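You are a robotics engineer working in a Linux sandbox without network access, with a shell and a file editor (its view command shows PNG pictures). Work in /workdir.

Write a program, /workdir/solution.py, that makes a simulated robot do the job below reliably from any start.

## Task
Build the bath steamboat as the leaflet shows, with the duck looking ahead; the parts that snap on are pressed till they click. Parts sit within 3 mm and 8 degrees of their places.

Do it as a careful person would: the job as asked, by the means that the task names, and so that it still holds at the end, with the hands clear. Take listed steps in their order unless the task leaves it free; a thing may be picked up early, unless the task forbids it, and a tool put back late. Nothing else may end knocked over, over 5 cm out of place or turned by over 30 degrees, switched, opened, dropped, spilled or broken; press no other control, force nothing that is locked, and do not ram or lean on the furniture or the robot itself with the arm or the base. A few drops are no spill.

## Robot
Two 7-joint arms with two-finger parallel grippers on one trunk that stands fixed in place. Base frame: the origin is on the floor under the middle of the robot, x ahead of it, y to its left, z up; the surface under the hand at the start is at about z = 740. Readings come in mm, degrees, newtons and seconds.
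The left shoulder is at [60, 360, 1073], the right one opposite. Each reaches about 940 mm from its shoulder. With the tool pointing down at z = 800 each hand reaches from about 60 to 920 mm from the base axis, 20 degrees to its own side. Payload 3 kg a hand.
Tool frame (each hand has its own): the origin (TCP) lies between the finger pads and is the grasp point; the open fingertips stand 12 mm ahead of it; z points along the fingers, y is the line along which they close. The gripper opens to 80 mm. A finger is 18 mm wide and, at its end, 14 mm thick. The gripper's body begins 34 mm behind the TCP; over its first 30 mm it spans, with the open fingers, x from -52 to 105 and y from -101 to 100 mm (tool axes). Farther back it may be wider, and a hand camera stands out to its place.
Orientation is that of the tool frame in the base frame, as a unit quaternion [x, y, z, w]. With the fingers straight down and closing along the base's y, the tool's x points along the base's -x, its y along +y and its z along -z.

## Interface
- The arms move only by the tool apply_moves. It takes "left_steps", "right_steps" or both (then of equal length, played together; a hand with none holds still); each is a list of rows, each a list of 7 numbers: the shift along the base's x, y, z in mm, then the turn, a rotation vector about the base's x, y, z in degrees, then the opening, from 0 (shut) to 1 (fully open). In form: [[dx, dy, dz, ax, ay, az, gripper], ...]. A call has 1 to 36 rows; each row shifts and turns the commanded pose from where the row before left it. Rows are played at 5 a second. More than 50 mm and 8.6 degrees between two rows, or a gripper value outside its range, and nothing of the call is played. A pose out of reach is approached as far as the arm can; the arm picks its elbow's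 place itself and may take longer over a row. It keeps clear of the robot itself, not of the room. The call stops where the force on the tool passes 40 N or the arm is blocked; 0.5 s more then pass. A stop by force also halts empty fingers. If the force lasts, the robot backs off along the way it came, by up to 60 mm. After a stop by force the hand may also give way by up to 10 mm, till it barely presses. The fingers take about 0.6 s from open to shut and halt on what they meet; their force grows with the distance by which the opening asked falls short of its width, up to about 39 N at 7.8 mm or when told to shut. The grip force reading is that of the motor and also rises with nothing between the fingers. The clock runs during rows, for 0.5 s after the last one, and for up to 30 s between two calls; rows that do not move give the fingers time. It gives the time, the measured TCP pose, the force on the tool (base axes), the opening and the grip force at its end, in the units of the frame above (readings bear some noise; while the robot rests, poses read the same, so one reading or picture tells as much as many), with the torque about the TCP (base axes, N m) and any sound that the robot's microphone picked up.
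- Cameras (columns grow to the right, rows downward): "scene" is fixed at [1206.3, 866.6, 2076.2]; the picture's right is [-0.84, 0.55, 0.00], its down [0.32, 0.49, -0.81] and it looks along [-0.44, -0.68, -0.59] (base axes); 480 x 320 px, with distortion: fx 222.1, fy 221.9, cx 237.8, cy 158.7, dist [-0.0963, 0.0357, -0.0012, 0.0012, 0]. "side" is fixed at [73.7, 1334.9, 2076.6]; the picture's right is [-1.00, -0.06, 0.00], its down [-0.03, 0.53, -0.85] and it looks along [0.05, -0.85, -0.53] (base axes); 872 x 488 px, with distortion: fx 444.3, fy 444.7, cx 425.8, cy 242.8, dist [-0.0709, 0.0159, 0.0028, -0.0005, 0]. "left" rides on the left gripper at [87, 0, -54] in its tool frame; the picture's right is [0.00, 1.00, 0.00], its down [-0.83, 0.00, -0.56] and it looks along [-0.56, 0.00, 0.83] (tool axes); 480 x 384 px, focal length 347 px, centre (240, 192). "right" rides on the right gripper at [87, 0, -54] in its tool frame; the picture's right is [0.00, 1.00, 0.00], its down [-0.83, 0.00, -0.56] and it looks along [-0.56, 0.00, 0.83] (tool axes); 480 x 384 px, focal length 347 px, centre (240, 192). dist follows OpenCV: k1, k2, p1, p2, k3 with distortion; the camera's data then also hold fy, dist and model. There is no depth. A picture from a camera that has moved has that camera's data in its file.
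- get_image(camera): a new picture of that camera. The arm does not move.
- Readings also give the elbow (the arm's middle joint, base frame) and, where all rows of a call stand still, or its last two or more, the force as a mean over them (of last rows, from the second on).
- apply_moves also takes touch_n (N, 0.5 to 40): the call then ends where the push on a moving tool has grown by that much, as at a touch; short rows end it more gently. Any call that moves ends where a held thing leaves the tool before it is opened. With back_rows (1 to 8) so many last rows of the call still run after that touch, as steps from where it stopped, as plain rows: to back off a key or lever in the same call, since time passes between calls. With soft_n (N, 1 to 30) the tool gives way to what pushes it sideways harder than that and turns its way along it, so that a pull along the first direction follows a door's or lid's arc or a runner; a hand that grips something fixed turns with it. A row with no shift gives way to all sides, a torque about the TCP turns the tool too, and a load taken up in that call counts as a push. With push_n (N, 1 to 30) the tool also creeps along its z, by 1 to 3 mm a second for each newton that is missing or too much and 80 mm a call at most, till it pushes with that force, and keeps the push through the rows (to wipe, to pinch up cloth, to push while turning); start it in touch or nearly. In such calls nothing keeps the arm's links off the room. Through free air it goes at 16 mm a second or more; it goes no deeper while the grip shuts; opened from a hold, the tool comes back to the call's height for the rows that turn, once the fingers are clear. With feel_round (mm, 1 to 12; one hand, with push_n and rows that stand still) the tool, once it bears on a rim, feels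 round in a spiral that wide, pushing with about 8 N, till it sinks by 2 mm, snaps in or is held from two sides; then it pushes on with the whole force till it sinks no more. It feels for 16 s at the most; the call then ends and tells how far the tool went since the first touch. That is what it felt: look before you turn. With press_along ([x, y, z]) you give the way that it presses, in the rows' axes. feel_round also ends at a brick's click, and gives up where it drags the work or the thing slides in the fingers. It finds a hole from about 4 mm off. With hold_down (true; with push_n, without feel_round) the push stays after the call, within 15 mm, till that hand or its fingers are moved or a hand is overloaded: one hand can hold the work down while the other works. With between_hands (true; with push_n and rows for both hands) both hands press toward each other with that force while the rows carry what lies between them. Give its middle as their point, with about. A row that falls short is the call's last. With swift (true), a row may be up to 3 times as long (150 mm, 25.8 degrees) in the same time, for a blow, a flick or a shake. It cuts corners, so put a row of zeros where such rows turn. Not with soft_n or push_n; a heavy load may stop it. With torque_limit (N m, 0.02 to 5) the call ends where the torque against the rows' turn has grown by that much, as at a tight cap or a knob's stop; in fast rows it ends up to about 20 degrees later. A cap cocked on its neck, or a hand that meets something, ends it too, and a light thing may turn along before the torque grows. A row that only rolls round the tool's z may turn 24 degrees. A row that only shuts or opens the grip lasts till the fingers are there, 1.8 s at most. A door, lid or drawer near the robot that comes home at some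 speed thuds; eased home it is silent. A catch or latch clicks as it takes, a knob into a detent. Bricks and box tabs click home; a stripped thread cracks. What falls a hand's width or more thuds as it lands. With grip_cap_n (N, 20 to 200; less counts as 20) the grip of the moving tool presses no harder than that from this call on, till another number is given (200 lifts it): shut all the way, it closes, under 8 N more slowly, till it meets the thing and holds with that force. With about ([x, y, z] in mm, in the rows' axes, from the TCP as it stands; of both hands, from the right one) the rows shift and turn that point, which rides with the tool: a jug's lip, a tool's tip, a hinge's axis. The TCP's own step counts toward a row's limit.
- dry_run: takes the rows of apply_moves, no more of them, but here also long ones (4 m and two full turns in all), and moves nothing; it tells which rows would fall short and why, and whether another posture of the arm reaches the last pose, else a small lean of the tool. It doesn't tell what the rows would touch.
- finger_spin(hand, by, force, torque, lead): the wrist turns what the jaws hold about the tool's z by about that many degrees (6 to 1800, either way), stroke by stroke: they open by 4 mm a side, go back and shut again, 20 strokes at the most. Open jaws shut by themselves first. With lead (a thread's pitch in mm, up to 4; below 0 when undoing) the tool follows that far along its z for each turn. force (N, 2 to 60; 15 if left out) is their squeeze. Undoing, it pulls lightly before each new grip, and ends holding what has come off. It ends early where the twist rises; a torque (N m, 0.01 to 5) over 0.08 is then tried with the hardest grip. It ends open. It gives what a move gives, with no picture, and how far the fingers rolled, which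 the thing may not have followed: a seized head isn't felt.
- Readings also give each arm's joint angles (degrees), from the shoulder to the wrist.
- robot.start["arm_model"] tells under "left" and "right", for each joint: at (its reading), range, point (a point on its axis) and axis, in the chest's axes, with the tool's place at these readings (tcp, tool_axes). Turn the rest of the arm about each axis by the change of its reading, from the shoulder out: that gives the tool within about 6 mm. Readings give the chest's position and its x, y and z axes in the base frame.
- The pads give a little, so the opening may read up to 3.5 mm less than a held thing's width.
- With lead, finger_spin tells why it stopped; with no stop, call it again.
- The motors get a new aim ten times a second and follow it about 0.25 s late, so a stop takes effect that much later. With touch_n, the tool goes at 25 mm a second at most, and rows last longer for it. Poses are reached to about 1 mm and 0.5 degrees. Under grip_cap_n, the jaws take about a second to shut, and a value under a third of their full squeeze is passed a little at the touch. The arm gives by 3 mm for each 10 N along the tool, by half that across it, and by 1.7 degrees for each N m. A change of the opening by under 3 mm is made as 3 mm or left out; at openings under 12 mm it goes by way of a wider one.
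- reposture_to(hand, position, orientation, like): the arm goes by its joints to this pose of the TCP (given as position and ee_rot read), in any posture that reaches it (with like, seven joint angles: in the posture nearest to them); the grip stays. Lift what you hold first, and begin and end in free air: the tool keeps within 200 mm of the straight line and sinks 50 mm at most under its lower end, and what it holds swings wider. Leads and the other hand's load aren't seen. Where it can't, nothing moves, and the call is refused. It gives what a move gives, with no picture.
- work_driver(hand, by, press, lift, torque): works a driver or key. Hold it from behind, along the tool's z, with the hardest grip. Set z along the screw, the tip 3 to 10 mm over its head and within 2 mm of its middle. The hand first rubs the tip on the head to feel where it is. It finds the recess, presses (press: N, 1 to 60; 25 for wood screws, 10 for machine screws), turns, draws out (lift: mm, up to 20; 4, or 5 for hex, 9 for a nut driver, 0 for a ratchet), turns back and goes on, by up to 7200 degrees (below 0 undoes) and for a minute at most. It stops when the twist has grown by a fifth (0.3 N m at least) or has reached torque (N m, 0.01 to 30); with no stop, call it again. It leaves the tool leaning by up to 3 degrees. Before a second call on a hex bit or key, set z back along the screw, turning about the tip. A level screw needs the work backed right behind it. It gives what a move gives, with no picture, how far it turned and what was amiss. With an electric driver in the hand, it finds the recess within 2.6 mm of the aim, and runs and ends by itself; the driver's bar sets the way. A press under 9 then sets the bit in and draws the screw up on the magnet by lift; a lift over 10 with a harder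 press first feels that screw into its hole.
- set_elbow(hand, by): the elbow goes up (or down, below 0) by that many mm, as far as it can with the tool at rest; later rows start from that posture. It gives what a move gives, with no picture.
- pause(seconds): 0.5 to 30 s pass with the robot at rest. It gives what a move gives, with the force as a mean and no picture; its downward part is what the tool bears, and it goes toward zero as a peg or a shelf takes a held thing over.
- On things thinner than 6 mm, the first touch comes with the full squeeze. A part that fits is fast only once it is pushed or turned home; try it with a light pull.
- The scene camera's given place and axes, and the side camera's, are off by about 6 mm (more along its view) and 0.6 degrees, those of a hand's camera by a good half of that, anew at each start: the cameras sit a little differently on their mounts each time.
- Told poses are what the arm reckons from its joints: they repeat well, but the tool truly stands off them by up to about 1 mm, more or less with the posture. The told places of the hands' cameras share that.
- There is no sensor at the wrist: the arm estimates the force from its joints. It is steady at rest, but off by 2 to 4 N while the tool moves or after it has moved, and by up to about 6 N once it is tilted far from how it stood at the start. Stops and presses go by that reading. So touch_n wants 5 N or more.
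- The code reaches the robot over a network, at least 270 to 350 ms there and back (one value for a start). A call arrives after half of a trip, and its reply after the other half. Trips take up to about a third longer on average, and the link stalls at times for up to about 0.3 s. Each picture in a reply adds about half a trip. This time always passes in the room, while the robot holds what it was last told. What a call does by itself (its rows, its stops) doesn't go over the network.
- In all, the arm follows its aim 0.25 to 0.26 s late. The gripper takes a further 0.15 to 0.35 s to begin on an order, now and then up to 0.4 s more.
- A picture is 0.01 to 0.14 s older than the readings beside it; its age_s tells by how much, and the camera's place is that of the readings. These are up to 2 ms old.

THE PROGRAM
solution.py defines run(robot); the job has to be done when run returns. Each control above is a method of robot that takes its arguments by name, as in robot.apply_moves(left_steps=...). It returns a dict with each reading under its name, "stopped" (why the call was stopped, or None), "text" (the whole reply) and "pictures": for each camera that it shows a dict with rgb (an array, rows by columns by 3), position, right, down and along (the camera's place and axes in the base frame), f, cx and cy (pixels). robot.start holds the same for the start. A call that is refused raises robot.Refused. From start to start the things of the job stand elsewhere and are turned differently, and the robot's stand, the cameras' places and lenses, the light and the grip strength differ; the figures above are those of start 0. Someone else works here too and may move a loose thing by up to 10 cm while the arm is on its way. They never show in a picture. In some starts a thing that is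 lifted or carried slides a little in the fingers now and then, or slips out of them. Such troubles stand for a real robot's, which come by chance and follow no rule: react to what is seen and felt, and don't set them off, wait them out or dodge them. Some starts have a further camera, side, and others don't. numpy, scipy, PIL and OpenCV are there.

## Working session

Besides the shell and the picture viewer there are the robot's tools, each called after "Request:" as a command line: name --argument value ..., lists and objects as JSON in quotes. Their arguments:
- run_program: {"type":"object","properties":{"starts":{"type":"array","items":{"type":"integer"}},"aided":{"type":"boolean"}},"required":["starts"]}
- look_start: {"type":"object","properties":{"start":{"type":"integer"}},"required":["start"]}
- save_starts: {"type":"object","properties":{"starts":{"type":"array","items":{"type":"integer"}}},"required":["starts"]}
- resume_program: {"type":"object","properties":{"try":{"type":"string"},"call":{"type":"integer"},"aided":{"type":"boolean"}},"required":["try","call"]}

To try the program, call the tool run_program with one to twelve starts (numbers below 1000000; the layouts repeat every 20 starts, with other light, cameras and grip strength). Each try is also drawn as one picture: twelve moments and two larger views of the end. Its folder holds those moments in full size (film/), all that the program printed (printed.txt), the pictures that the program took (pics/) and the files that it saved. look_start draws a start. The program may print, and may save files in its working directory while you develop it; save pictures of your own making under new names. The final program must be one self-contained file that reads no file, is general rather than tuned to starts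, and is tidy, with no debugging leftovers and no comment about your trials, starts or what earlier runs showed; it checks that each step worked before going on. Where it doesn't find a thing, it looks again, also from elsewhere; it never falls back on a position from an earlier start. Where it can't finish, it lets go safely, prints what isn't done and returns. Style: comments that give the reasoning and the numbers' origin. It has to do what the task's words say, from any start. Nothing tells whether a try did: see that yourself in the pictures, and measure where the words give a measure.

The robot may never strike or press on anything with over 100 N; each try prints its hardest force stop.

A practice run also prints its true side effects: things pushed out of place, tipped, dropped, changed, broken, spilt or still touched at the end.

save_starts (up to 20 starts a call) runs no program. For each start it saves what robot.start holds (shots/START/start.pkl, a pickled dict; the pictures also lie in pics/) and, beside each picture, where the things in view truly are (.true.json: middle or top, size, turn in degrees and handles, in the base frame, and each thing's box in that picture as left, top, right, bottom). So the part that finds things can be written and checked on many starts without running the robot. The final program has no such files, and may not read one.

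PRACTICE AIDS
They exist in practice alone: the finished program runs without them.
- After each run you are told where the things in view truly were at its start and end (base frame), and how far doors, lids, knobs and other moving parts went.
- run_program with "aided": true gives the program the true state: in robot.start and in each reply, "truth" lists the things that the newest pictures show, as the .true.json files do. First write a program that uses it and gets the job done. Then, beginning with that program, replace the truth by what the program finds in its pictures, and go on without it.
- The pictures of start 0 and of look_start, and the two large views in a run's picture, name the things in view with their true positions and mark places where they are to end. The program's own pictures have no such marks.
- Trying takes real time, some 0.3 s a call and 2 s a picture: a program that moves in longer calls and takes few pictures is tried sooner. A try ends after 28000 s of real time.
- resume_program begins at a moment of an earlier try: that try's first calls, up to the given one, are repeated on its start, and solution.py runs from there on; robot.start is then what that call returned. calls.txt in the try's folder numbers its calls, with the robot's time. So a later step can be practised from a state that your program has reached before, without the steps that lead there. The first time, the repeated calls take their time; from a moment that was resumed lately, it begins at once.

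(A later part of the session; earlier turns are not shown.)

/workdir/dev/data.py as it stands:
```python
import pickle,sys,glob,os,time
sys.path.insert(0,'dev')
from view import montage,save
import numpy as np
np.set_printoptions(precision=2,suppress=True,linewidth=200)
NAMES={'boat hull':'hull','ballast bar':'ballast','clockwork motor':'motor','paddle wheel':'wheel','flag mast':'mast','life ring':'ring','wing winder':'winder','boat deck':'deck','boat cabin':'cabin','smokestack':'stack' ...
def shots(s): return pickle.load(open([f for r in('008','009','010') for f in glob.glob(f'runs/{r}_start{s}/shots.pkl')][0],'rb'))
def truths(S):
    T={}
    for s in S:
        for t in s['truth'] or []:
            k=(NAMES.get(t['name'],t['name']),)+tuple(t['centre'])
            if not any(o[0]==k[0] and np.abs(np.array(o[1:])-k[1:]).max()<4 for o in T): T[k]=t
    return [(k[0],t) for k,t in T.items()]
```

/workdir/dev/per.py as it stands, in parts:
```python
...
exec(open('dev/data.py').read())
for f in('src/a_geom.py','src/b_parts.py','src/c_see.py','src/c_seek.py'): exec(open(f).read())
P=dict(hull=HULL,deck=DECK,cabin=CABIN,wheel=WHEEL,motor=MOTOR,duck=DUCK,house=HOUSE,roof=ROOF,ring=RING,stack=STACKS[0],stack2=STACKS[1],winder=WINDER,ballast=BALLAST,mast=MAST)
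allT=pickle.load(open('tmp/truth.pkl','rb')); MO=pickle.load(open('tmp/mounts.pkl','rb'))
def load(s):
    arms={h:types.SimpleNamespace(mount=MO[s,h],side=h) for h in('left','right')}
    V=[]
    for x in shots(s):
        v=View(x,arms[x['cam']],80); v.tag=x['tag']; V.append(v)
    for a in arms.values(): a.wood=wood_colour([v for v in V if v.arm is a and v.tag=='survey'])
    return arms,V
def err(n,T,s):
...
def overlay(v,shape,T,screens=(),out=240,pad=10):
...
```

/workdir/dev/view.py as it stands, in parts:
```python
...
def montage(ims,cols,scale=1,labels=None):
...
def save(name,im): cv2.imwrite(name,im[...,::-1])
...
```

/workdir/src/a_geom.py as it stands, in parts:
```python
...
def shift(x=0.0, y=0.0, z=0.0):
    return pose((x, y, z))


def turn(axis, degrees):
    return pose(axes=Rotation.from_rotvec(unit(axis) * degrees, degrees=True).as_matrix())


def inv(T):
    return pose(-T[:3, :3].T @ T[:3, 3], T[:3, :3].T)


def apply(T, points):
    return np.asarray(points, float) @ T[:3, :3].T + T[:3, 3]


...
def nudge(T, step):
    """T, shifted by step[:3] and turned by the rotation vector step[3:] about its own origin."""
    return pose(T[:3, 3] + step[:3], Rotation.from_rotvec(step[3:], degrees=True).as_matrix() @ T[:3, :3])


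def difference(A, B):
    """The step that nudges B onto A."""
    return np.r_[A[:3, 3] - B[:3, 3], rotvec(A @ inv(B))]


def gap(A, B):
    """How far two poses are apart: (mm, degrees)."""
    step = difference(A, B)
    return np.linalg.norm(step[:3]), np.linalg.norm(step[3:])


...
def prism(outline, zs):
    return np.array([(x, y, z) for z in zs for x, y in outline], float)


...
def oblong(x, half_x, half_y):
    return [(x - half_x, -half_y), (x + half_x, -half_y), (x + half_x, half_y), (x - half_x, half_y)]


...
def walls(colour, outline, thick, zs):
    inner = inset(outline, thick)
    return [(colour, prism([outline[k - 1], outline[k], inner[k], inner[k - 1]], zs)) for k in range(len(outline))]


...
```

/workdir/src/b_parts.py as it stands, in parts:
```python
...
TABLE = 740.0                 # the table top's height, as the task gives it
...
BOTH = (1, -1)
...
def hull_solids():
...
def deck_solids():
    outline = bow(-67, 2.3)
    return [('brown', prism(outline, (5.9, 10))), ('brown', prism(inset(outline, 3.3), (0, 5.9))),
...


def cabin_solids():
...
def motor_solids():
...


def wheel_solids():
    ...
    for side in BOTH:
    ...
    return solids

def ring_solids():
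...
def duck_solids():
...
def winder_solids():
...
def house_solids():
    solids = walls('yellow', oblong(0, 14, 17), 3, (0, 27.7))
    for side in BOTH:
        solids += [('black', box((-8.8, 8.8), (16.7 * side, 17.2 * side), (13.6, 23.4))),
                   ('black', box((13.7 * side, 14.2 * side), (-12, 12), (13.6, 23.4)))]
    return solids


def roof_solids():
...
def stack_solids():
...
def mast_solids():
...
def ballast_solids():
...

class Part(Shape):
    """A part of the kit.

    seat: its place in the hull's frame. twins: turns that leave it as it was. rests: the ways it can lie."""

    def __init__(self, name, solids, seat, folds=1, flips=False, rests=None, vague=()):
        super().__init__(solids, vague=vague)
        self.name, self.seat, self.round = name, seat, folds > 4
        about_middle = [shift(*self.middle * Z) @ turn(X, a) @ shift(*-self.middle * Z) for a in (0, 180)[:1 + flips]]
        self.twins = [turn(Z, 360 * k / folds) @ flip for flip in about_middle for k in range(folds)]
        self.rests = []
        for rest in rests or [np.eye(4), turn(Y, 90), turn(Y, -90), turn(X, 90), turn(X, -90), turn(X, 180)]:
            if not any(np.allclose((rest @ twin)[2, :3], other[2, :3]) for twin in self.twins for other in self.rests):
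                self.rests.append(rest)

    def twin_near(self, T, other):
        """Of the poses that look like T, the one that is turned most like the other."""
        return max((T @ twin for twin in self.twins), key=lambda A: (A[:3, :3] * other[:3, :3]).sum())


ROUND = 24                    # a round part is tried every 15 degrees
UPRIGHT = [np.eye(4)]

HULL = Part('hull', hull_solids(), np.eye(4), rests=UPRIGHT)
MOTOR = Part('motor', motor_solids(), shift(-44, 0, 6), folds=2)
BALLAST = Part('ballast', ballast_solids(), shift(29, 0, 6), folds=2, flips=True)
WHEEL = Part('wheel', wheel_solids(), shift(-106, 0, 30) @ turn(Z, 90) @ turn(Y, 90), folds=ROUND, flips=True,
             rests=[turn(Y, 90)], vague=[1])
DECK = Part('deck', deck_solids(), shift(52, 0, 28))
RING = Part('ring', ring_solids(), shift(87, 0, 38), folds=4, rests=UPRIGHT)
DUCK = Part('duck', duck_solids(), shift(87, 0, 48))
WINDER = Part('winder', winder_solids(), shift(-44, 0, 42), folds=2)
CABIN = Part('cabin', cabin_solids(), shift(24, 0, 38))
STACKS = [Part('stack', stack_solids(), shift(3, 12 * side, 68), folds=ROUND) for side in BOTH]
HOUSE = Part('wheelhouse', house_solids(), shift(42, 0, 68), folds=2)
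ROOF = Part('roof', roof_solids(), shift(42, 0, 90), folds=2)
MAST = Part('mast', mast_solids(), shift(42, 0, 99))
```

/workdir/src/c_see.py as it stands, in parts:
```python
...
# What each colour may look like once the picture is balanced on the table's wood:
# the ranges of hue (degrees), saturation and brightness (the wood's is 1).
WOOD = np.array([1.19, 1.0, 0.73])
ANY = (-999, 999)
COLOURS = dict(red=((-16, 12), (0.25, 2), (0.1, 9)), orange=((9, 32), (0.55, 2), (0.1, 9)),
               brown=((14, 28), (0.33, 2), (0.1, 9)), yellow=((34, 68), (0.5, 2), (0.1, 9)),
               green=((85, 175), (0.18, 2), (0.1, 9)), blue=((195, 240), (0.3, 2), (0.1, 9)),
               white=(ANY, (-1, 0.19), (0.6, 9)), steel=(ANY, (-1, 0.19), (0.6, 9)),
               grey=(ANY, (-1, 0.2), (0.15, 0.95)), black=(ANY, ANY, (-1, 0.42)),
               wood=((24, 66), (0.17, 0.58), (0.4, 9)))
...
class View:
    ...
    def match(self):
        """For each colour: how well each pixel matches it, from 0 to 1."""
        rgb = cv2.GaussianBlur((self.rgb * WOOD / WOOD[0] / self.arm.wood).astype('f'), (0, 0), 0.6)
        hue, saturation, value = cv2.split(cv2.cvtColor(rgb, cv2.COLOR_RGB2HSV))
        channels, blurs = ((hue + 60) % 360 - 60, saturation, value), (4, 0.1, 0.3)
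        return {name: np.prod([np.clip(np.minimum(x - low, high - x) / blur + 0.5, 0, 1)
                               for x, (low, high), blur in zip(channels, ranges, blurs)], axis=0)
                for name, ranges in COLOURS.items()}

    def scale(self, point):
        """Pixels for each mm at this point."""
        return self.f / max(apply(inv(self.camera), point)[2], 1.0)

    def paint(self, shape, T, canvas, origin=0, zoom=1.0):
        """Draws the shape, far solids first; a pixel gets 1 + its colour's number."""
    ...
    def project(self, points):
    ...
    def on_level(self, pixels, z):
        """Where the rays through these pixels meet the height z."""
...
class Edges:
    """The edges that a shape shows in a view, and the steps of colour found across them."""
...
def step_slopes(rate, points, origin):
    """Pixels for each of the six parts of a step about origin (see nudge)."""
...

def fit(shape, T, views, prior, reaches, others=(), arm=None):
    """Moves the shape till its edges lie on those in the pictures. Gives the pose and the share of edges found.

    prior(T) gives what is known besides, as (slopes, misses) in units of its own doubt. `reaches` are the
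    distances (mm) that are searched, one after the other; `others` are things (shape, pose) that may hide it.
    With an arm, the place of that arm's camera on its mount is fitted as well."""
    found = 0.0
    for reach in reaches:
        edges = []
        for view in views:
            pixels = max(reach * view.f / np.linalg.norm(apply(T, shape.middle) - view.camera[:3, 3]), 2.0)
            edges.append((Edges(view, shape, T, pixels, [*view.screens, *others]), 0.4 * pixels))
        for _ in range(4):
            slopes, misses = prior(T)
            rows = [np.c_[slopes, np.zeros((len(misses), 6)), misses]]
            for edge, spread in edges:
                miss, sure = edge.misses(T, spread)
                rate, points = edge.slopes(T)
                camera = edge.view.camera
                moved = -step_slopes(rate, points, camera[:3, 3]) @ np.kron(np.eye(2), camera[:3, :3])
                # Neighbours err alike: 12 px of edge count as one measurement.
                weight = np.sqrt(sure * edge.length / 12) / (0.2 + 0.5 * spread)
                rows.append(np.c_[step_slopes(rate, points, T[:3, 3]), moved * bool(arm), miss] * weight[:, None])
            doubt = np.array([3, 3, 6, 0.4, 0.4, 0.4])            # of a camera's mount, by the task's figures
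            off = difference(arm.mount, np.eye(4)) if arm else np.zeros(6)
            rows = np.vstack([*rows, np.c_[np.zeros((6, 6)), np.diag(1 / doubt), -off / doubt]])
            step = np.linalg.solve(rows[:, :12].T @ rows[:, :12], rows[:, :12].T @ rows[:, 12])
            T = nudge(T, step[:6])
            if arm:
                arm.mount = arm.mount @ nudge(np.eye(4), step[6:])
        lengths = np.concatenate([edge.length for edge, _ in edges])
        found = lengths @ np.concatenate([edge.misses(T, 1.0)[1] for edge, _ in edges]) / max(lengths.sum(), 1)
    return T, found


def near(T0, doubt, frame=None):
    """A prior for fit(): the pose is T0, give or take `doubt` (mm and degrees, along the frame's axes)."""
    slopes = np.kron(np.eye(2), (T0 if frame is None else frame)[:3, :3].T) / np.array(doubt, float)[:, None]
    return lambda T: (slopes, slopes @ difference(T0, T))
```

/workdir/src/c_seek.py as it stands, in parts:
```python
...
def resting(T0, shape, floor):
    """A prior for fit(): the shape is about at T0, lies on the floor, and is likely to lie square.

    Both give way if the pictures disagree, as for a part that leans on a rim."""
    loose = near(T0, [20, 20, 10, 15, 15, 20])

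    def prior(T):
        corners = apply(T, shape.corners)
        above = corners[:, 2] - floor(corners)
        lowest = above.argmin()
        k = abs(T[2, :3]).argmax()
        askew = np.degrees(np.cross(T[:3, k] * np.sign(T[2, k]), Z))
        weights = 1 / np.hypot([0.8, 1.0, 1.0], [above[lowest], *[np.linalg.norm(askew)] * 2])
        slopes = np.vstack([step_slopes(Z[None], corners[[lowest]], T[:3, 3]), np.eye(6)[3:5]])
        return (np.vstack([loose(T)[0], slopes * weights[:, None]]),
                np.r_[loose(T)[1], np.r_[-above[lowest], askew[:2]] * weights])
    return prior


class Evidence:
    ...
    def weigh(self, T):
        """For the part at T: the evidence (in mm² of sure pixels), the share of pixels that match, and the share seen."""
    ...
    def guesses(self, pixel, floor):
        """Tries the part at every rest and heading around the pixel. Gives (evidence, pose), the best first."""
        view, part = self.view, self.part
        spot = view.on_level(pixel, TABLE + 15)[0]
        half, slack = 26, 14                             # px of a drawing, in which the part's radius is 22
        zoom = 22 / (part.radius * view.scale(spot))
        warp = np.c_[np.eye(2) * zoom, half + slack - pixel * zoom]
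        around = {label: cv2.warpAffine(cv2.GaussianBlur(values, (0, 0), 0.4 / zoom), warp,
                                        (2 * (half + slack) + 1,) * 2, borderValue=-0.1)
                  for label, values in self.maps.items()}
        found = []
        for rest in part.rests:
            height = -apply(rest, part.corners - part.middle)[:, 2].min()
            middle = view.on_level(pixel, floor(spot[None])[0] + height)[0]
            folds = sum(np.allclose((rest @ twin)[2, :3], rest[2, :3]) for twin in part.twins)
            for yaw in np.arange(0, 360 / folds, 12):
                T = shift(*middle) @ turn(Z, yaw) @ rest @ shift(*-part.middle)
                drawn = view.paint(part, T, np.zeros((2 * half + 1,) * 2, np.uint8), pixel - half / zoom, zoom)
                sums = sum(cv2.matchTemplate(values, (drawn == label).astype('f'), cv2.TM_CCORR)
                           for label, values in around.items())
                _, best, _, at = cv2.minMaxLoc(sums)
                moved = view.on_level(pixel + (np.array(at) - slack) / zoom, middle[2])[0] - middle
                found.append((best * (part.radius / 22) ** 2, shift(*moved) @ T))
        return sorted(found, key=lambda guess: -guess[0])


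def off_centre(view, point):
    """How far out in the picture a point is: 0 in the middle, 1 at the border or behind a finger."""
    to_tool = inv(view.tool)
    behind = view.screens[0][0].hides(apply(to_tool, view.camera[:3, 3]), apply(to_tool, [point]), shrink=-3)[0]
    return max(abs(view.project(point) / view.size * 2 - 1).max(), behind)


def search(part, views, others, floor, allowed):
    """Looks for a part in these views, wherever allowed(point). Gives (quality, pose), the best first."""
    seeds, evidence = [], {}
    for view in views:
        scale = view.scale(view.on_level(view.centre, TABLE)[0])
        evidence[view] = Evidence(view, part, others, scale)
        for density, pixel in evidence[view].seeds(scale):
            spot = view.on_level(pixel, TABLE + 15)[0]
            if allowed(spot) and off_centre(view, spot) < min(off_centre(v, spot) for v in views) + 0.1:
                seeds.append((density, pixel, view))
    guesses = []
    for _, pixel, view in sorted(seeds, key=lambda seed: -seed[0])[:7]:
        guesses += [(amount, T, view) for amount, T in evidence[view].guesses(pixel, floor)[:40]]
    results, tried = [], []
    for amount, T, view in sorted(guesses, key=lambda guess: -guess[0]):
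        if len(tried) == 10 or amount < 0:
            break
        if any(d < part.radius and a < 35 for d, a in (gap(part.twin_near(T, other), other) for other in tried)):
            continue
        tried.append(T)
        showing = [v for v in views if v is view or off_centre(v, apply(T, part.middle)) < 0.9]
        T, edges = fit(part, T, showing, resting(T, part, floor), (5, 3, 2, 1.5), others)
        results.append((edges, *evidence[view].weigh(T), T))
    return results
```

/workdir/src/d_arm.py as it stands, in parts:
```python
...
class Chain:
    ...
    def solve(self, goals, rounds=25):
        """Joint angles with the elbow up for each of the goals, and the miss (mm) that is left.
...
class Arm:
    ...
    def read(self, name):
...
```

View /workdir/tmp/v.png

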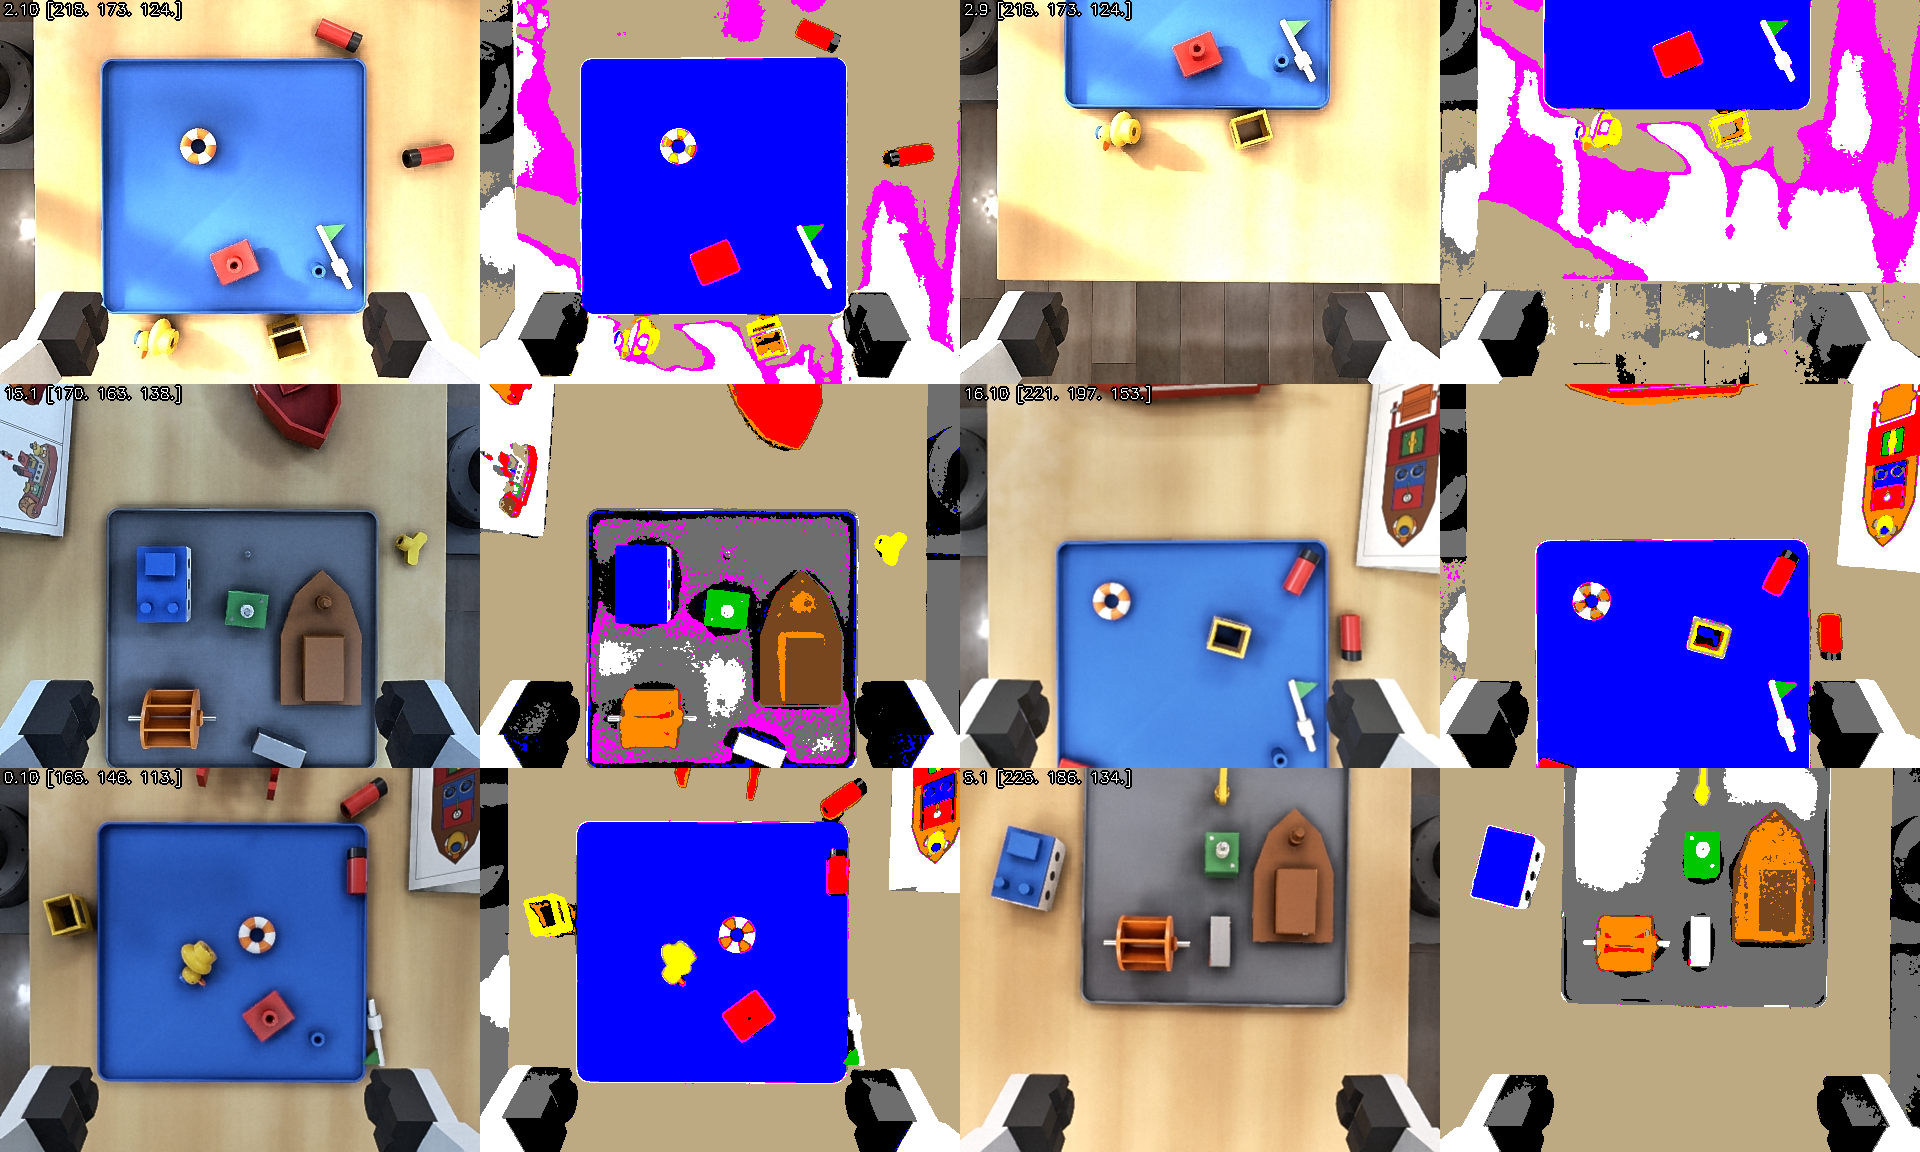

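```bash
cd /workdir && python - <<'E'
b=open('src/b_parts.py').read()
i=b.index('class Part(Shape)')
b=b[:i]+'''class Part(Shape):
    """A part of the kit.

    seat: its place in the hull's frame. twins: the turns that leave it as it was. rests: the ways it
    can lie, first the `usual` ones and then those in which a fall may leave it."""

    def __init__(self, name, solids, seat, folds=1, flips=False, usual=(np.eye(4),), tumbles=True, vague=()):
        super().__init__(solids, vague=vague)
        self.name, self.seat, self.round, self.usual = name, seat, folds > 4, len(usual)
        about_middle = [shift(*self.middle * Z) @ turn(X, a) @ shift(*-self.middle * Z) for a in (0, 180)[:1 + flips]]
        self.twins = [turn(Z, 360 * k / folds) @ flip for flip in about_middle for k in range(folds)]
        self.rests = list(usual)
        for rest in [np.eye(4), turn(Y, 90), turn(Y, -90), turn(X, 90), turn(X, -90), turn(X, 180)] * tumbles:
            if all((rest @ twin)[2, :3] @ other[2, :3] < 0.8 for twin in self.twins for other in self.rests):
                self.rests.append(rest)

    def twin_near(self, T, other):
        """Of the poses that look like T, the one that is turned most like the other."""
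        return max((T @ twin for twin in self.twins), key=lambda A: (A[:3, :3] * other[:3, :3]).sum())


ROUND = 24                    # a round part is tried every 15 degrees

HULL = Part('hull', hull_solids(), np.eye(4), tumbles=False)
MOTOR = Part('motor', motor_solids(), shift(-44, 0, 6), folds=2)
BALLAST = Part('ballast', ballast_solids(), shift(29, 0, 6), folds=2, flips=True)
WHEEL = Part('wheel', wheel_solids(), shift(-106, 0, 30) @ turn(Z, 90) @ turn(Y, 90), folds=ROUND, flips=True,
             usual=[turn(Y, 90)], tumbles=False, vague=[1])
DECK = Part('deck', deck_solids(), shift(52, 0, 28))
RING = Part('ring', ring_solids(), shift(87, 0, 38), folds=4, tumbles=False)
DUCK = Part('duck', duck_solids(), shift(87, 0, 48), usual=[np.eye(4), turn(X, 100), turn(X, -100)])
WINDER = Part('winder', winder_solids(), shift(-44, 0, 42), folds=2, usual=[np.eye(4), turn(X, 104)])
CABIN = Part('cabin', cabin_solids(), shift(24, 0, 38))
STACKS = [Part('stack', stack_solids(), shift(3, 12 * side, 68), folds=ROUND, usual=[np.eye(4), turn(X, 89)])
          for side in BOTH]
HOUSE = Part('wheelhouse', house_solids(), shift(42, 0, 68), folds=2, vague=[0])
ROOF = Part('roof', roof_solids(), shift(42, 0, 90), folds=2)
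MAST = Part('mast', mast_solids(), shift(42, 0, 99), usual=[np.eye(4), turn(X, 92), turn(X, -92)])
'''
b=b.replace("    solids = walls('yellow', oblong(0, 14, 17), 3, (0, 27.7))\n","    solids = [('black', prism(oblong(0, 10.5, 13.5), (8, 9))),            # the shade inside\n              *walls('yellow', oblong(0, 14, 17), 3, (0, 27.7))]\n")
open('src/b_parts.py','w').write(b)

c=open('src/c_see.py').read()
i=c.index("        rgb = cv2.GaussianBlur((self.rgb * WOOD"); j=c.index("    def scale(self")
c=c[:i]+'''        rgb = (self.rgb * WOOD / WOOD[0] / self.arm.wood).astype('f')
        # In sunlight red and then green run into their ceiling; they are made up as if for wood.
        clipped = (self.rgb > 248) & (self.rgb[..., 2:] < 245)
        for k in (1, 0):
            rgb[..., k] = np.maximum(rgb[..., k], clipped[..., k] * rgb[..., k + 1] * WOOD[k] / WOOD[k + 1])
        hue, saturation, value = cv2.split(cv2.cvtColor(cv2.GaussianBlur(rgb, (0, 0), 0.6), cv2.COLOR_RGB2HSV))
        # Steel and white differ from the grey tray by being brighter than the grey around them.
        window = (int(70 * self.scale(self.on_level(self.centre, TABLE)[0])) | 1,) * 2
        lead = value / (cv2.blur(value * (saturation < 0.22), window) + 0.01)
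        channels = (hue + 60) % 360 - 60, saturation + 0.07 * clipped[..., 1], value, lead
        return {name: np.prod([np.clip(np.minimum(x - low, high - x) / blur + 0.5, 0, 1, dtype='f')
                               for x, (low, high), blur in zip(channels, ranges, (4, 0.1, 0.3, 0.3))], axis=0)
                for name, ranges in COLOURS.items()}

'''+c[j:]
c=c.replace('''white=(ANY, (-1, 0.19), (0.6, 9)), steel=(ANY, (-1, 0.19), (0.6, 9)),
               grey=(ANY, (-1, 0.2), (0.15, 0.95)),''','''white=(ANY, (-1, 0.19), (0.55, 9), (1.25, 999)), steel=(ANY, (-1, 0.19), (0.45, 9), (1.25, 999)),
               grey=(ANY, (-1, 0.24), (0.1, 9)),''')
c=c.replace("# the ranges of hue (degrees), saturation and brightness (the wood's is 1).","# the ranges of hue (degrees), saturation, brightness (the wood's is 1) and lead over the grey around.")
open('src/c_see.py','w').write(c)

s=open('src/c_seek.py').read()
s=s.replace('''        k = abs(T[2, :3]).argmax()
        askew = np.degrees(np.cross(T[:3, k] * np.sign(T[2, k]), Z))
        weights = 1 / np.hypot([0.8, 1.0, 1.0], [above[lowest], *[np.linalg.norm(askew)] * 2])
''','''        askew = np.degrees(np.cross(T[:3, 2] * np.sign(T[2, 2]), Z))
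        weights = 1 / np.hypot([0.8, 1.0, 1.0], [above[lowest], *[np.linalg.norm(askew)] * 2])
        weights[1:] *= abs(T[2, 2]) > 0.9
''').replace("and is likely to lie square.","and if it stands, stands square.")
i=s.index("        found = []\n        for rest in part.rests"); j=s.index("def off_centre")
s=s[:i]+'''        found = []
        for number, rest in enumerate(part.rests):
            height = -apply(rest, part.corners - part.middle)[:, 2].min()
            middle = view.on_level(pixel, floor(spot[None])[0] + height)[0]
            folds = sum(np.allclose((rest @ twin)[2, :3], rest[2, :3]) for twin in part.twins)
            tries = []
            for yaw in np.arange(0, 360 / folds, 10):
                T = shift(*middle) @ turn(Z, yaw) @ rest @ shift(*-part.middle)
                drawn = view.paint(part, T, np.zeros((2 * half + 1,) * 2, np.uint8), pixel - half / zoom, zoom)
                sums = sum(cv2.matchTemplate(values, (drawn == label).astype('f'), cv2.TM_CCORR)
                           for label, values in around.items())
                _, best, _, at = cv2.minMaxLoc(sums)
                moved = view.on_level(pixel + (np.array(at) - slack) / zoom, middle[2])[0] - middle
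                tries.append((best, 1.0 if number < part.usual else 0.6, shift(*moved) @ T))
                if best < -0.6 * np.count_nonzero(drawn):
                    break                                # nothing like it here
            sums = np.array([best for best, _, _ in tries])
            found += [tries[k] for k in np.flatnonzero((sums >= np.roll(sums, 1)) & (sums >= np.roll(sums, -1)))]
        found.sort(key=lambda guess: -guess[0] * guess[1])
        return [(odds, T) for best, odds, T in found[:6] if best > max(0.6 * found[0][0], 20)]


'''+s[j:]
s=s.replace("Gives (evidence, pose), the best first.\"\"\"\n        view, part = self.view, self.part\n        spot","Gives the best few as (odds, pose).\"\"\"\n        view, part = self.view, self.part\n        spot")
i=s.index("    guesses = []\n")
s=s[:i]+'''    results = []
    for _, pixel, view in sorted(seeds, key=lambda seed: -seed[0])[:7]:
        for odds, T in evidence[view].guesses(pixel, floor):
            showing = [v for v in views if v is view or off_centre(v, apply(T, part.middle)) < 0.9]
            T, edges = fit(part, T, showing, resting(T, part, floor), (5, 3, 2, 1.5), others)
            amount, matched, seen = evidence[view].weigh(T)
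            results.append((edges, amount * odds, matched, seen, T))
    return results
'''
open('src/c_seek.py','w').write(s)
E
cat > dev/t_survey.py <<'E'
exec(open('dev/per.py').read())
from multiprocessing import Pool
cv2.setNumThreads(1)
def one(s):
    arms,V=load(s); SV=[v for v in V if v.tag=='survey']
    trays=[shift(*t['centre'][:2],740)@turn(Z,t['yaw']+90) for n,t in allT[s] if 'tray' in n]
    def floor(p): return 740+4*np.any([(abs(apply(inv(T),p)[:,:2])<[133,128]).all(1) for T in trays],0)
    lf=[t for n,t in allT[s] if n=='leaflet'][0]; L=shift(*lf['centre'][:2],740)@turn(Z,lf['yaw'])
    edge=min(T[0,3] for T in trays)-205
    def allowed(p): return edge<p[0]<965 and not (abs(apply(inv(L),p)[:2])<[225,103]).all() and abs(p[1])<620
    others=[];out=[];res={};t0=time.time()
    for n,p in P.items():
        t=time.time(); R=search(p,SV,others,floor,allowed); t=time.time()-t
        R.sort(key=lambda r:-r[1]*r[0]**2)
        if not R: out.append(f'{s} {n} none'); continue
        o='';bad=False
        top=R[0]; alt=[r for r in R if max(np.array(gap(p.twin_near(r[-1],top[-1]),top[-1]))/[6,20])>1][:1]
        for i,r in enumerate([top]+alt):
            d,y,ty,tl,ttl=err(n,r[-1],s); dy=(y-ty+180)%360-180
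            o+=f' | e{r[0]:.2f} a{r[1]:4.0f} m{r[2]:.2f} d{np.linalg.norm(d):5.1f} y{dy:4.0f} t{tl:3.0f}/{ttl}'
            f=len(p.twins) if not p.round and n!='ballast' else 2
            if i==0: bad=np.linalg.norm(d)>4 or (abs(tl-ttl)>12 and n!='ballast') or (not p.round and abs((dy+180/f)%(360/f)-180/f)>12) or r[0]<.5 or r[2]<.6
        if bad or (alt and alt[0][1]*alt[0][0]**2>.85*top[1]*top[0]**2): out.append(f'{s} {n:7s} {"BAD" if bad else "   "}'+o)
        others.append((p,top[-1])); res[n]=top
    return s,out,res,time.time()-t0
if __name__=='__main__':
    A={}
    with Pool(2) as pool:
        for s,out,res,t in pool.imap(one,eval(sys.argv[1])):
            A[s]=res
            for o in out: print(o)
    print('time',t); pickle.dump(A,open('tmp/found.pkl','wb'))
    for n in P: print(n,*[np.percentile([A[s][n][k] for s in A if n in A[s]],[0,50,100]) for k in range(4)])
E
OMP_NUM_THREADS=1 OPENBLAS_NUM_THREADS=1 python dev/t_survey.py "range(20)"
```

```text
0 house   BAD | e0.68 a 508 m0.80 d  1.4 y  -1 t180/0 | e0.63 a 555 m0.81 d  2.9 y 111 t 92/0
1 house   BAD | e0.75 a 464 m0.80 d  1.5 y  -0 t177/0 | e0.26 a  38 m0.54 d429.7 y 159 t 84/0
1 winder  BAD | e0.70 a 623 m1.00 d  4.0 y  -1 t105/104 | e0.50 a 565 m0.95 d  4.7 y 121 t 95/104
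2 house   BAD | e0.65 a 344 m0.67 d  1.4 y   1 t176/0 | e0.58 a 337 m0.71 d  1.7 y -71 t 91/0
2 ring none
2 stack       | e0.74 a 793 m0.86 d  1.4 y -88 t 89/89 | e0.75 a 721 m0.86 d  1.0 y -88 t 88/89
2 ballast BAD | e0.48 a 472 m0.72 d  4.2 y  -1 t  5/0 | e0.38 a 418 m0.83 d  5.7 y   3 t 97/0
2 mast    BAD | e0.60 a 244 m0.77 d 13.1 y  61 t 94/95 | e0.28 a 134 m0.60 d248.4 y-103 t 93/95
3 house   BAD | e0.69 a 235 m0.63 d  2.0 y  -0 t179/0 | e0.63 a 141 m0.59 d  2.6 y -26 t 93/0
3 stack       | e0.75 a 631 m0.83 d  1.5 y  -2 t 88/89 | e0.66 a 700 m0.84 d  2.1 y  -1 t 90/89
3 mast    BAD | e0.45 a 302 m0.84 d 14.5 y  93 t 76/77 | e0.43 a  98 m0.64 d 33.5 y  87 t180/77
4 house   BAD | e0.73 a 292 m0.66 d  2.1 y 180 t176/0 | e0.71 a 122 m0.56 d  2.4 y 180 t  4/0
4 stack       | e0.71 a 816 m0.91 d  3.0 y -86 t 94/89 | e0.71 a 710 m0.84 d  0.8 y  -1 t 91/89
4 mast    BAD | e0.65 a 310 m0.84 d 14.1 y  41 t 76/75 | e0.58 a 192 m0.69 d 11.1 y -43 t 88/75
5 house       | e0.73 a 418 m0.68 d  2.0 y-180 t  3/0 | e0.73 a 361 m0.73 d  1.6 y-180 t178/0
5 ring none
5 stack2  BAD | e0.36 a 721 m0.88 d  3.6 y -87 t 86/89
5 mast    BAD | e0.69 a 312 m0.82 d 12.9 y 167 t 87/95 | e0.38 a 379 m0.92 d527.4 y  52 t 82/95
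6 house   BAD | e0.63 a 333 m0.71 d  1.7 y   1 t179/0 | e0.74 a 114 m0.58 d 12.7 y  79 t 90/0
6 stack       | e0.73 a 906 m0.95 d  1.6 y -87 t 90/89 | e0.74 a 873 m0.91 d  1.4 y -86 t 90/89
6 ballast BAD | e0.48 a 677 m0.80 d  7.0 y   1 t 12/0 | e0.58 a 399 m0.74 d  1.9 y   1 t  1/0
7 house   BAD | e0.71 a 388 m0.73 d  0.6 y-180 t179/0
7 stack       | e0.71 a 705 m0.88 d  1.2 y  -2 t 89/89 | e0.72 a 657 m0.88 d  1.2 y  -1 t 90/89
7 mast    BAD | e0.47 a 119 m0.69 d504.2 y -43 t180/95 | e0.53 a  74 m0.59 d486.3 y 157 t180/95
8 house   BAD | e0.75 a 583 m0.74 d  9.4 y   0 t  2/0 | e0.73 a 392 m0.75 d  2.2 y   0 t177/0
8 ring none
8 ballast BAD | e0.45 a 418 m0.89 d  2.5 y   0 t 97/0 | e0.35 a 550 m0.76 d 21.5 y   0 t  1/0
9 house   BAD | e0.72 a 302 m0.68 d  1.1 y   0 t179/0
9 stack       | e0.75 a 729 m0.87 d  0.5 y -87 t 89/89 | e0.73 a 692 m0.88 d  1.5 y  -2 t 93/89
9 mast    BAD | e0.73 a 289 m0.81 d 13.4 y 179 t 90/95 | e0.25 a 174 m0.59 d1091.3 y 164 t 90/95
10 house   BAD | e0.71 a 368 m0.72 d  1.0 y  -0 t177/0 | e0.70 a 133 m0.59 d 15.9 y -20 t 96/0
10 stack       | e0.72 a 709 m0.85 d  2.7 y  -1 t 90/89 | e0.68 a 684 m0.87 d  2.5 y-174 t 96/89
10 mast    BAD | e0.67 a 235 m0.77 d 13.5 y  41 t 93/95 | e0.53 a 194 m0.89 d 36.3 y  75 t175/95
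11 house   BAD | e0.75 a 411 m0.78 d  1.0 y   0 t179/0 | e0.75 a 390 m0.69 d  1.2 y   0 t  1/0
11 mast    BAD | e0.70 a 317 m0.79 d 16.9 y  31 t 79/80 | e0.71 a 282 m0.75 d 17.5 y -85 t 77/80
12 hull    BAD | e0.62 a14091 m0.94 d  4.7 y   1 t  2/0 | e0.35 a9688 m0.83 d 27.2 y 179 t  1/0
12 house   BAD | e0.72 a 226 m0.62 d  0.8 y 179 t179/0
12 mast    BAD | e0.72 a 379 m0.84 d 15.9 y -13 t 83/95 | e0.68 a 296 m0.79 d 20.0 y  26 t 84/95
13 wheel   BAD | e0.47 a1793 m0.84 d  3.3 y 129 t 94/90
13 house   BAD | e0.69 a 137 m0.55 d  1.5 y   0 t177/0 | e0.69 a 107 m0.55 d  7.3 y 179 t 96/0
13 ballast BAD | e0.56 a 339 m0.85 d  4.3 y 178 t 75/0 | e0.33 a 884 m0.88 d290.5 y 101 t  0/0
14 house   BAD | e0.71 a 316 m0.69 d  0.4 y-180 t179/0 | e0.66 a 236 m0.66 d  2.3 y-122 t 93/0
14 ring none
14 ballast BAD | e0.62 a 360 m0.84 d  6.2 y-178 t 97/0 | e0.59 a 362 m0.73 d  1.4 y-180 t  1/0
14 mast    BAD | e0.69 a 228 m0.76 d 12.8 y 148 t 96/96 | e0.32 a 139 m0.52 d579.4 y-102 t 85/96
15 house   BAD | e0.70 a 400 m0.77 d  1.5 y   0 t179/0 | e0.47 a 207 m0.65 d  2.3 y  91 t178/0
15 stack       | e0.76 a 869 m0.92 d  1.5 y -87 t 89/89 | e0.75 a 848 m0.94 d  2.4 y -87 t 90/89
15 mast    BAD | e0.71 a 280 m0.81 d 11.0 y 148 t 85/95 | e0.36 a 156 m0.53 d259.3 y 116 t 95/95
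16 house   BAD | e0.69 a 258 m0.63 d  1.4 y   1 t180/0 | e0.26 a-255 m0.40 d503.7 y  63 t 99/0
16 ballast BAD | e0.66 a 408 m0.87 d  6.8 y  -2 t105/0 | e0.70 a 355 m0.73 d  1.4 y   0 t  0/0
16 mast    BAD | e0.67 a 283 m0.81 d 14.4 y 115 t 95/95 | e0.18 a 284 m0.79 d963.6 y -67 t 93/95
17 house   BAD | e0.75 a 602 m0.74 d  9.1 y   0 t  1/0 | e0.73 a 412 m0.77 d  1.4 y  -0 t179/0
17 mast    BAD | e0.64 a 277 m0.78 d 10.1 y 163 t 85/95 | e0.59 a 186 m0.69 d  7.3 y   4 t 92/95
18 house   BAD | e0.69 a 421 m0.77 d  2.5 y-180 t177/0 | e0.35 a  29 m0.57 d469.1 y -61 t 91/0
18 stack       | e0.73 a 617 m0.82 d  1.2 y  -2 t 88/89 | e0.69 a 675 m0.85 d  0.7 y  -1 t 90/89
18 mast    BAD | e0.63 a 217 m0.75 d 15.3 y-143 t 83/79 | e0.43 a 314 m0.83 d 14.7 y -10 t 90/79
19 house   BAD | e0.69 a 322 m0.68 d  0.7 y-180 t180/0 | e0.70 a 255 m0.60 d  0.5 y-180 t  0/0
19 mast    BAD | e0.72 a 394 m0.85 d 11.4 y  -5 t 82/96 | e0.72 a 339 m0.87 d 16.5 y  14 t 88/96
time 8.948576211929321
hull [0.5  0.69 0.72] [11839.16 13915.4  14641.64] [0.9  0.93 0.94] [0.75 1.   1.  ]
deck [0.64 0.69 0.71] [7876.16 8274.48 8396.63] [0.98 0.99 1.  ] [1. 1. 1.]
cabin [0.66 0.7  0.73] [2573.45 3400.29 3520.87] [0.81 0.96 0.99] [0.97 1.   1.  ]
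wheel [0.47 0.72 0.74] [1313.95 1966.18 2282.14] [0.74 0.85 0.91] [0.83 1.   1.  ]
motor [0.66 0.71 0.75] [1221.52 1298.16 1457.72] [0.96 0.97 0.99] [1. 1. 1.]
duck [0.62 0.69 0.73] [339.33 627.99 960.97] [0.67 0.8  0.94] [0.88 1.   1.  ]
house [0.63 0.71 0.75] [137.22 355.99 602.38] [0.55 0.7  0.8 ] [1. 1. 1.]
roof [0.64 0.71 0.73] [ 955.21 1046.66 1242.24] [0.85 0.88 0.94] [1. 1. 1.]
ring [0.7  0.73 0.75] [300.66 429.86 510.28] [0.63 0.71 0.75] [1. 1. 1.]
stack [0.7  0.73 0.76] [617.12 799.15 906.25] [0.82 0.89 0.95] [0.79 1.   1.  ]
stack2 [0.36 0.7  0.75] [486.05 710.45 872.87] [0.75 0.87 0.94] [1. 1. 1.]
winder [0.63 0.69 0.75] [205.05 548.37 644.04] [0.68 0.91 1.  ] [1. 1. 1.]
ballast [0.45 0.67 0.76] [338.92 548.   677.15] [0.72 0.85 0.89] [1. 1. 1.]
mast [0.45 0.69 0.73] [118.59 305.84 707.2 ] [0.69 0.81 0.89] [1. 1. 1.]
```

```bash
cd /workdir && python - <<'E'
c=open('src/c_see.py').read()
i=c.index("def fit(shape"); j=c.index("def near(")
c=c[:i]+'''def fit(shape, T, views, prior, reaches, others=(), arm=None):
    """Moves the shape till its edges lie on those in the pictures.

    prior(T) gives what is known besides, as (slopes, misses) in units of its own doubt. `reaches` are the
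    distances (mm) that are searched, one after the other; `others` are things (shape, pose) that may hide it.
    The arm's reckoning is off by up to 1 mm with its posture, so each view but the first may be shifted a bit.
    With an arm, the place of that arm's camera on its mount is fitted as well.
    Gives the pose and, for each view, the share of the edges that were found in it."""
    slips = np.zeros((len(views), 3))
    doubt = np.r_[3, 3, 6, 0.4, 0.4, 0.4, [0.01] * 3, [0.3 if arm else 0.6] * (slips.size - 3)]     # mount, views
    for reach in reaches:
        edges = []
        for view, slip in zip(views, slips):
            pixels = max(reach * view.scale(apply(T, shape.middle)), 2.0)
            edges.append((Edges(view, shape, shift(*slip) @ T, pixels, [*view.screens, *others]), 0.4 * pixels))
        for _ in range(4):
            slopes, misses = prior(T)
            off = np.r_[difference(arm.mount, np.eye(4)) if arm else np.zeros(6), slips.ravel()]
            rows = [np.c_[slopes, np.zeros((len(misses), len(doubt))), misses],
                    np.c_[np.zeros((len(doubt), 6)), np.diag(1 / doubt), -off / doubt]]
            for k, (edge, spread) in enumerate(edges):
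                miss, sure = edge.misses(shift(*slips[k]) @ T, spread)
                rate, points = edge.slopes(T)
                camera = edge.view.camera
                mount = -step_slopes(rate, points, camera[:3, 3]) @ np.kron(np.eye(2), camera[:3, :3]) * bool(arm)
                # Neighbours err alike: 12 px of edge count as one measurement.
                weight = np.sqrt(sure * edge.length / 12) / (0.2 + 0.5 * spread)
                rows.append(np.c_[step_slopes(rate, points, T[:3, 3]), mount, np.kron(np.eye(len(views))[k], rate), miss]
                            * weight[:, None])
            rows = np.vstack(rows)
            step = np.linalg.solve(rows[:, :-1].T @ rows[:, :-1], rows[:, :-1].T @ rows[:, -1])
            T, slips = nudge(T, step[:6]), slips + step[12:].reshape(-1, 3)
            if arm:
                arm.mount = arm.mount @ nudge(np.eye(4), step[6:12])
    return T, np.array([edge.length @ edge.misses(shift(*slip) @ T, 1.0)[1] / max(edge.length.sum(), 10)
                        for (edge, _), slip in zip(edges, slips)])


'''+c[j:]
open('src/c_see.py','w').write(c)
s=open('src/c_seek.py').read()
s=s.replace('''                if best < -0.6 * np.count_nonzero(drawn):
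                    break                                # nothing like it here
''','')
s=s.replace("showing = [v for v in views if v is view or off_centre(v, apply(T, part.middle)) < 0.9]","showing = [view] + [v for v in views if v is not view and off_centre(v, apply(T, part.middle)) < 0.85]")
s=s.replace("results.append((edges, amount","results.append((edges.mean(), amount").replace("else 0.6, shift","else 0.5, shift")
open('src/c_seek.py','w').write(s)
b=open('src/b_parts.py').read()
b=b.replace("(8, 9))),            # the shade","(10, 17.7))),         # the shade")
open('src/b_parts.py','w').write(b)
E
OMP_NUM_THREADS=1 OPENBLAS_NUM_THREADS=1 python dev/t_survey.py "range(20)" | grep -v "stack       "
```

```text
2 house   BAD | e0.66 a 365 m0.73 d  1.0 y   1 t178/0 | e0.58 a 291 m0.71 d  1.4 y -72 t 91/0
2 ring none
2 ballast BAD | e0.61 a 328 m0.81 d  5.0 y  -0 t 98/0 | e0.50 a 374 m0.69 d  3.0 y  -1 t  0/0
3 house   BAD | e0.70 a 273 m0.68 d  2.4 y  -0 t179/0 | e0.48 a 125 m0.67 d470.3 y 150 t 92/0
4 house       | e0.71 a 353 m0.63 d  2.4 y 180 t  4/0 | e0.73 a 332 m0.73 d  2.1 y 180 t176/0
5 ring none
7 house       | e0.73 a 371 m0.64 d  0.5 y-180 t  0/0 | e0.72 a 353 m0.75 d  0.6 y-180 t179/0
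7 mast    BAD | e0.48 a 106 m0.71 d505.3 y -34 t180/95 | e0.52 a  62 m0.59 d486.3 y 157 t180/95
8 house   BAD | e0.74 a 445 m0.69 d  8.8 y   0 t  1/0 | e0.73 a 348 m0.77 d  2.2 y   0 t177/0
9 house       | e0.73 a 355 m0.64 d  1.2 y  -0 t  1/0 | e0.74 a 299 m0.71 d  1.2 y  -0 t179/0
10 house       | e0.70 a 420 m0.67 d  1.0 y  -0 t  3/0 | e0.71 a 369 m0.77 d  1.0 y  -0 t177/0
12 hull    BAD | e0.63 a14072 m0.94 d  5.2 y   1 t  2/0 | e0.34 a9735 m0.83 d 27.0 y 180 t  0/0
12 house   BAD | e0.73 a 278 m0.69 d  1.3 y 180 t179/0
13 wheel   BAD | e0.48 a1792 m0.84 d  2.5 y  52 t 96/90
13 house   BAD | e0.69 a 209 m0.61 d  1.5 y   0 t177/0
13 ballast BAD | e0.66 a 232 m0.80 d  6.6 y 177 t 76/0 | e0.32 a 884 m0.88 d290.5 y 101 t  0/0
14 house   BAD | e0.71 a 334 m0.73 d  0.5 y-180 t179/0 | e0.33 a -39 m0.52 d598.1 y  43 t 80/0
14 ballast BAD | e0.65 a 363 m0.98 d 21.5 y-128 t 78/0 | e0.59 a 362 m0.73 d  1.4 y-180 t  1/0
16 house   BAD | e0.70 a 287 m0.68 d  1.1 y   1 t179/0 | e0.29 a-187 m0.41 d505.3 y  65 t 98/0
16 ballast     | e0.70 a 352 m0.72 d  1.4 y   0 t  0/0 | e0.66 a 342 m0.87 d  6.8 y  -2 t105/0
17 house   BAD | e0.75 a 445 m0.68 d 10.3 y  -0 t  1/0 | e0.73 a 347 m0.77 d  1.4 y  -0 t179/0
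18 house       | e0.70 a 433 m0.68 d  1.5 y-180 t  0/0 | e0.70 a 385 m0.80 d  2.5 y-180 t177/0
time 14.429260969161987
hull [0.51 0.71 0.72] [12377.3  14090.69 14641.86] [0.91 0.93 0.95] [0.75 1.   1.  ]
deck [0.67 0.69 0.71] [7871.89 8292.71 8396.65] [0.98 0.99 1.  ] [1. 1. 1.]
cabin [0.66 0.71 0.73] [2574.63 3419.29 3618.69] [0.81 0.96 0.99] [0.97 1.   1.  ]
wheel [0.48 0.72 0.74] [1316.26 1975.79 2285.47] [0.74 0.85 0.91] [0.84 1.   1.  ]
motor [0.66 0.72 0.75] [1221.51 1310.93 1452.3 ] [0.96 0.98 0.99] [1. 1. 1.]
duck [0.63 0.7  0.73] [316.13 626.51 954.21] [0.66 0.8  0.91] [0.88 1.   1.  ]
house [0.66 0.71 0.75] [209.   406.22 782.26] [0.61 0.68 0.78] [1. 1. 1.]
roof [0.65 0.72 0.74] [ 924.64 1036.97 1242.23] [0.84 0.88 0.94] [1. 1. 1.]
ring [0.7  0.74 0.75] [300.66 420.04 511.61] [0.63 0.71 0.75] [1. 1. 1.]
stack [0.68 0.73 0.76] [630.58 797.53 916.68] [0.83 0.89 0.95] [0.79 1.   1.  ]
stack2 [0.52 0.71 0.76] [476.4  710.74 874.15] [0.74 0.87 0.94] [1. 1. 1.]
winder [0.67 0.7  0.75] [215.54 553.64 646.36] [0.68 0.91 1.  ] [1. 1. 1.]
ballast [0.51 0.71 0.76] [231.82 568.23 714.63] [0.72 0.85 0.98] [1. 1. 1.]
mast [0.48 0.72 0.75] [106.27 705.22 838.39] [0.71 0.85 0.92] [1. 1. 1.]
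```

```bash
cd /workdir && cat > tmp/t2.py <<'E'
exec(open('dev/per.py').read())
A=pickle.load(open('tmp/found.pkl','rb'))
ims=[];lab=[]
for s,n in [(2,'house'),(8,'house'),(13,'house'),(16,'house'),(2,'ring'),(5,'ring'),(7,'mast'),(2,'ballast'),(13,'ballast'),(14,'ballast'),(13,'wheel'),(12,'hull')]:
    arms,V=load(s); t=[t for k,t in allT[s] if k==n][0]; c=np.array(t['centre'])
    T=shift(*c)@turn(Z,t['yaw'])@(turn(X,90) if t['tilt']>45 else np.eye(4))@shift(*-P[n].middle)
    v=min([v for v in V if v.tag=='survey'],key=lambda v:off_centre(v,c))
    o=overlay(v,P[n],T,out=240); px=v.project(apply(T,P[n].corners)); lo,hi=np.maximum(px.min(0),0),np.minimum(px.max(0),v.size); m=(lo+hi)/2; r=max((hi-lo).max()/2,5)+10; k=120/r
    raw=cv2.warpAffine(v.rgb,np.array([[k,0,-(m[0]-r)*k],[0,k,-(m[1]-r)*k]]),(240,240),flags=cv2.INTER_CUBIC)
    ims+=[raw,overlay(v,P[n],A[s][n][-1],out=240) if n in A[s] else o]; lab+=[f'{s} {n}','']
S=pickle.load(open('runs/005_start0/shots.pkl','rb'))
for x in S:
    if 'wheelhouse'==x['tag'] or x['tag']=='house': ims.append(cv2.resize(x['rgb'][112:272,160:320],(240,240),interpolation=cv2.INTER_CUBIC)); lab.append('')
print({x['tag'] for x in S})
save('tmp/v.png',montage(ims,8,1,lab))
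E
python tmp/t2.py
```

```text
{'life ring', 'clockwork motor', 'boat deck', 'paddle wheel', 'duck captain', 'ballast bar', 'wheelhouse', 'boat cabin', 'wing winder', 'smokestack', 'boat hull', 'flag mast', 'wheelhouse roof'}
```

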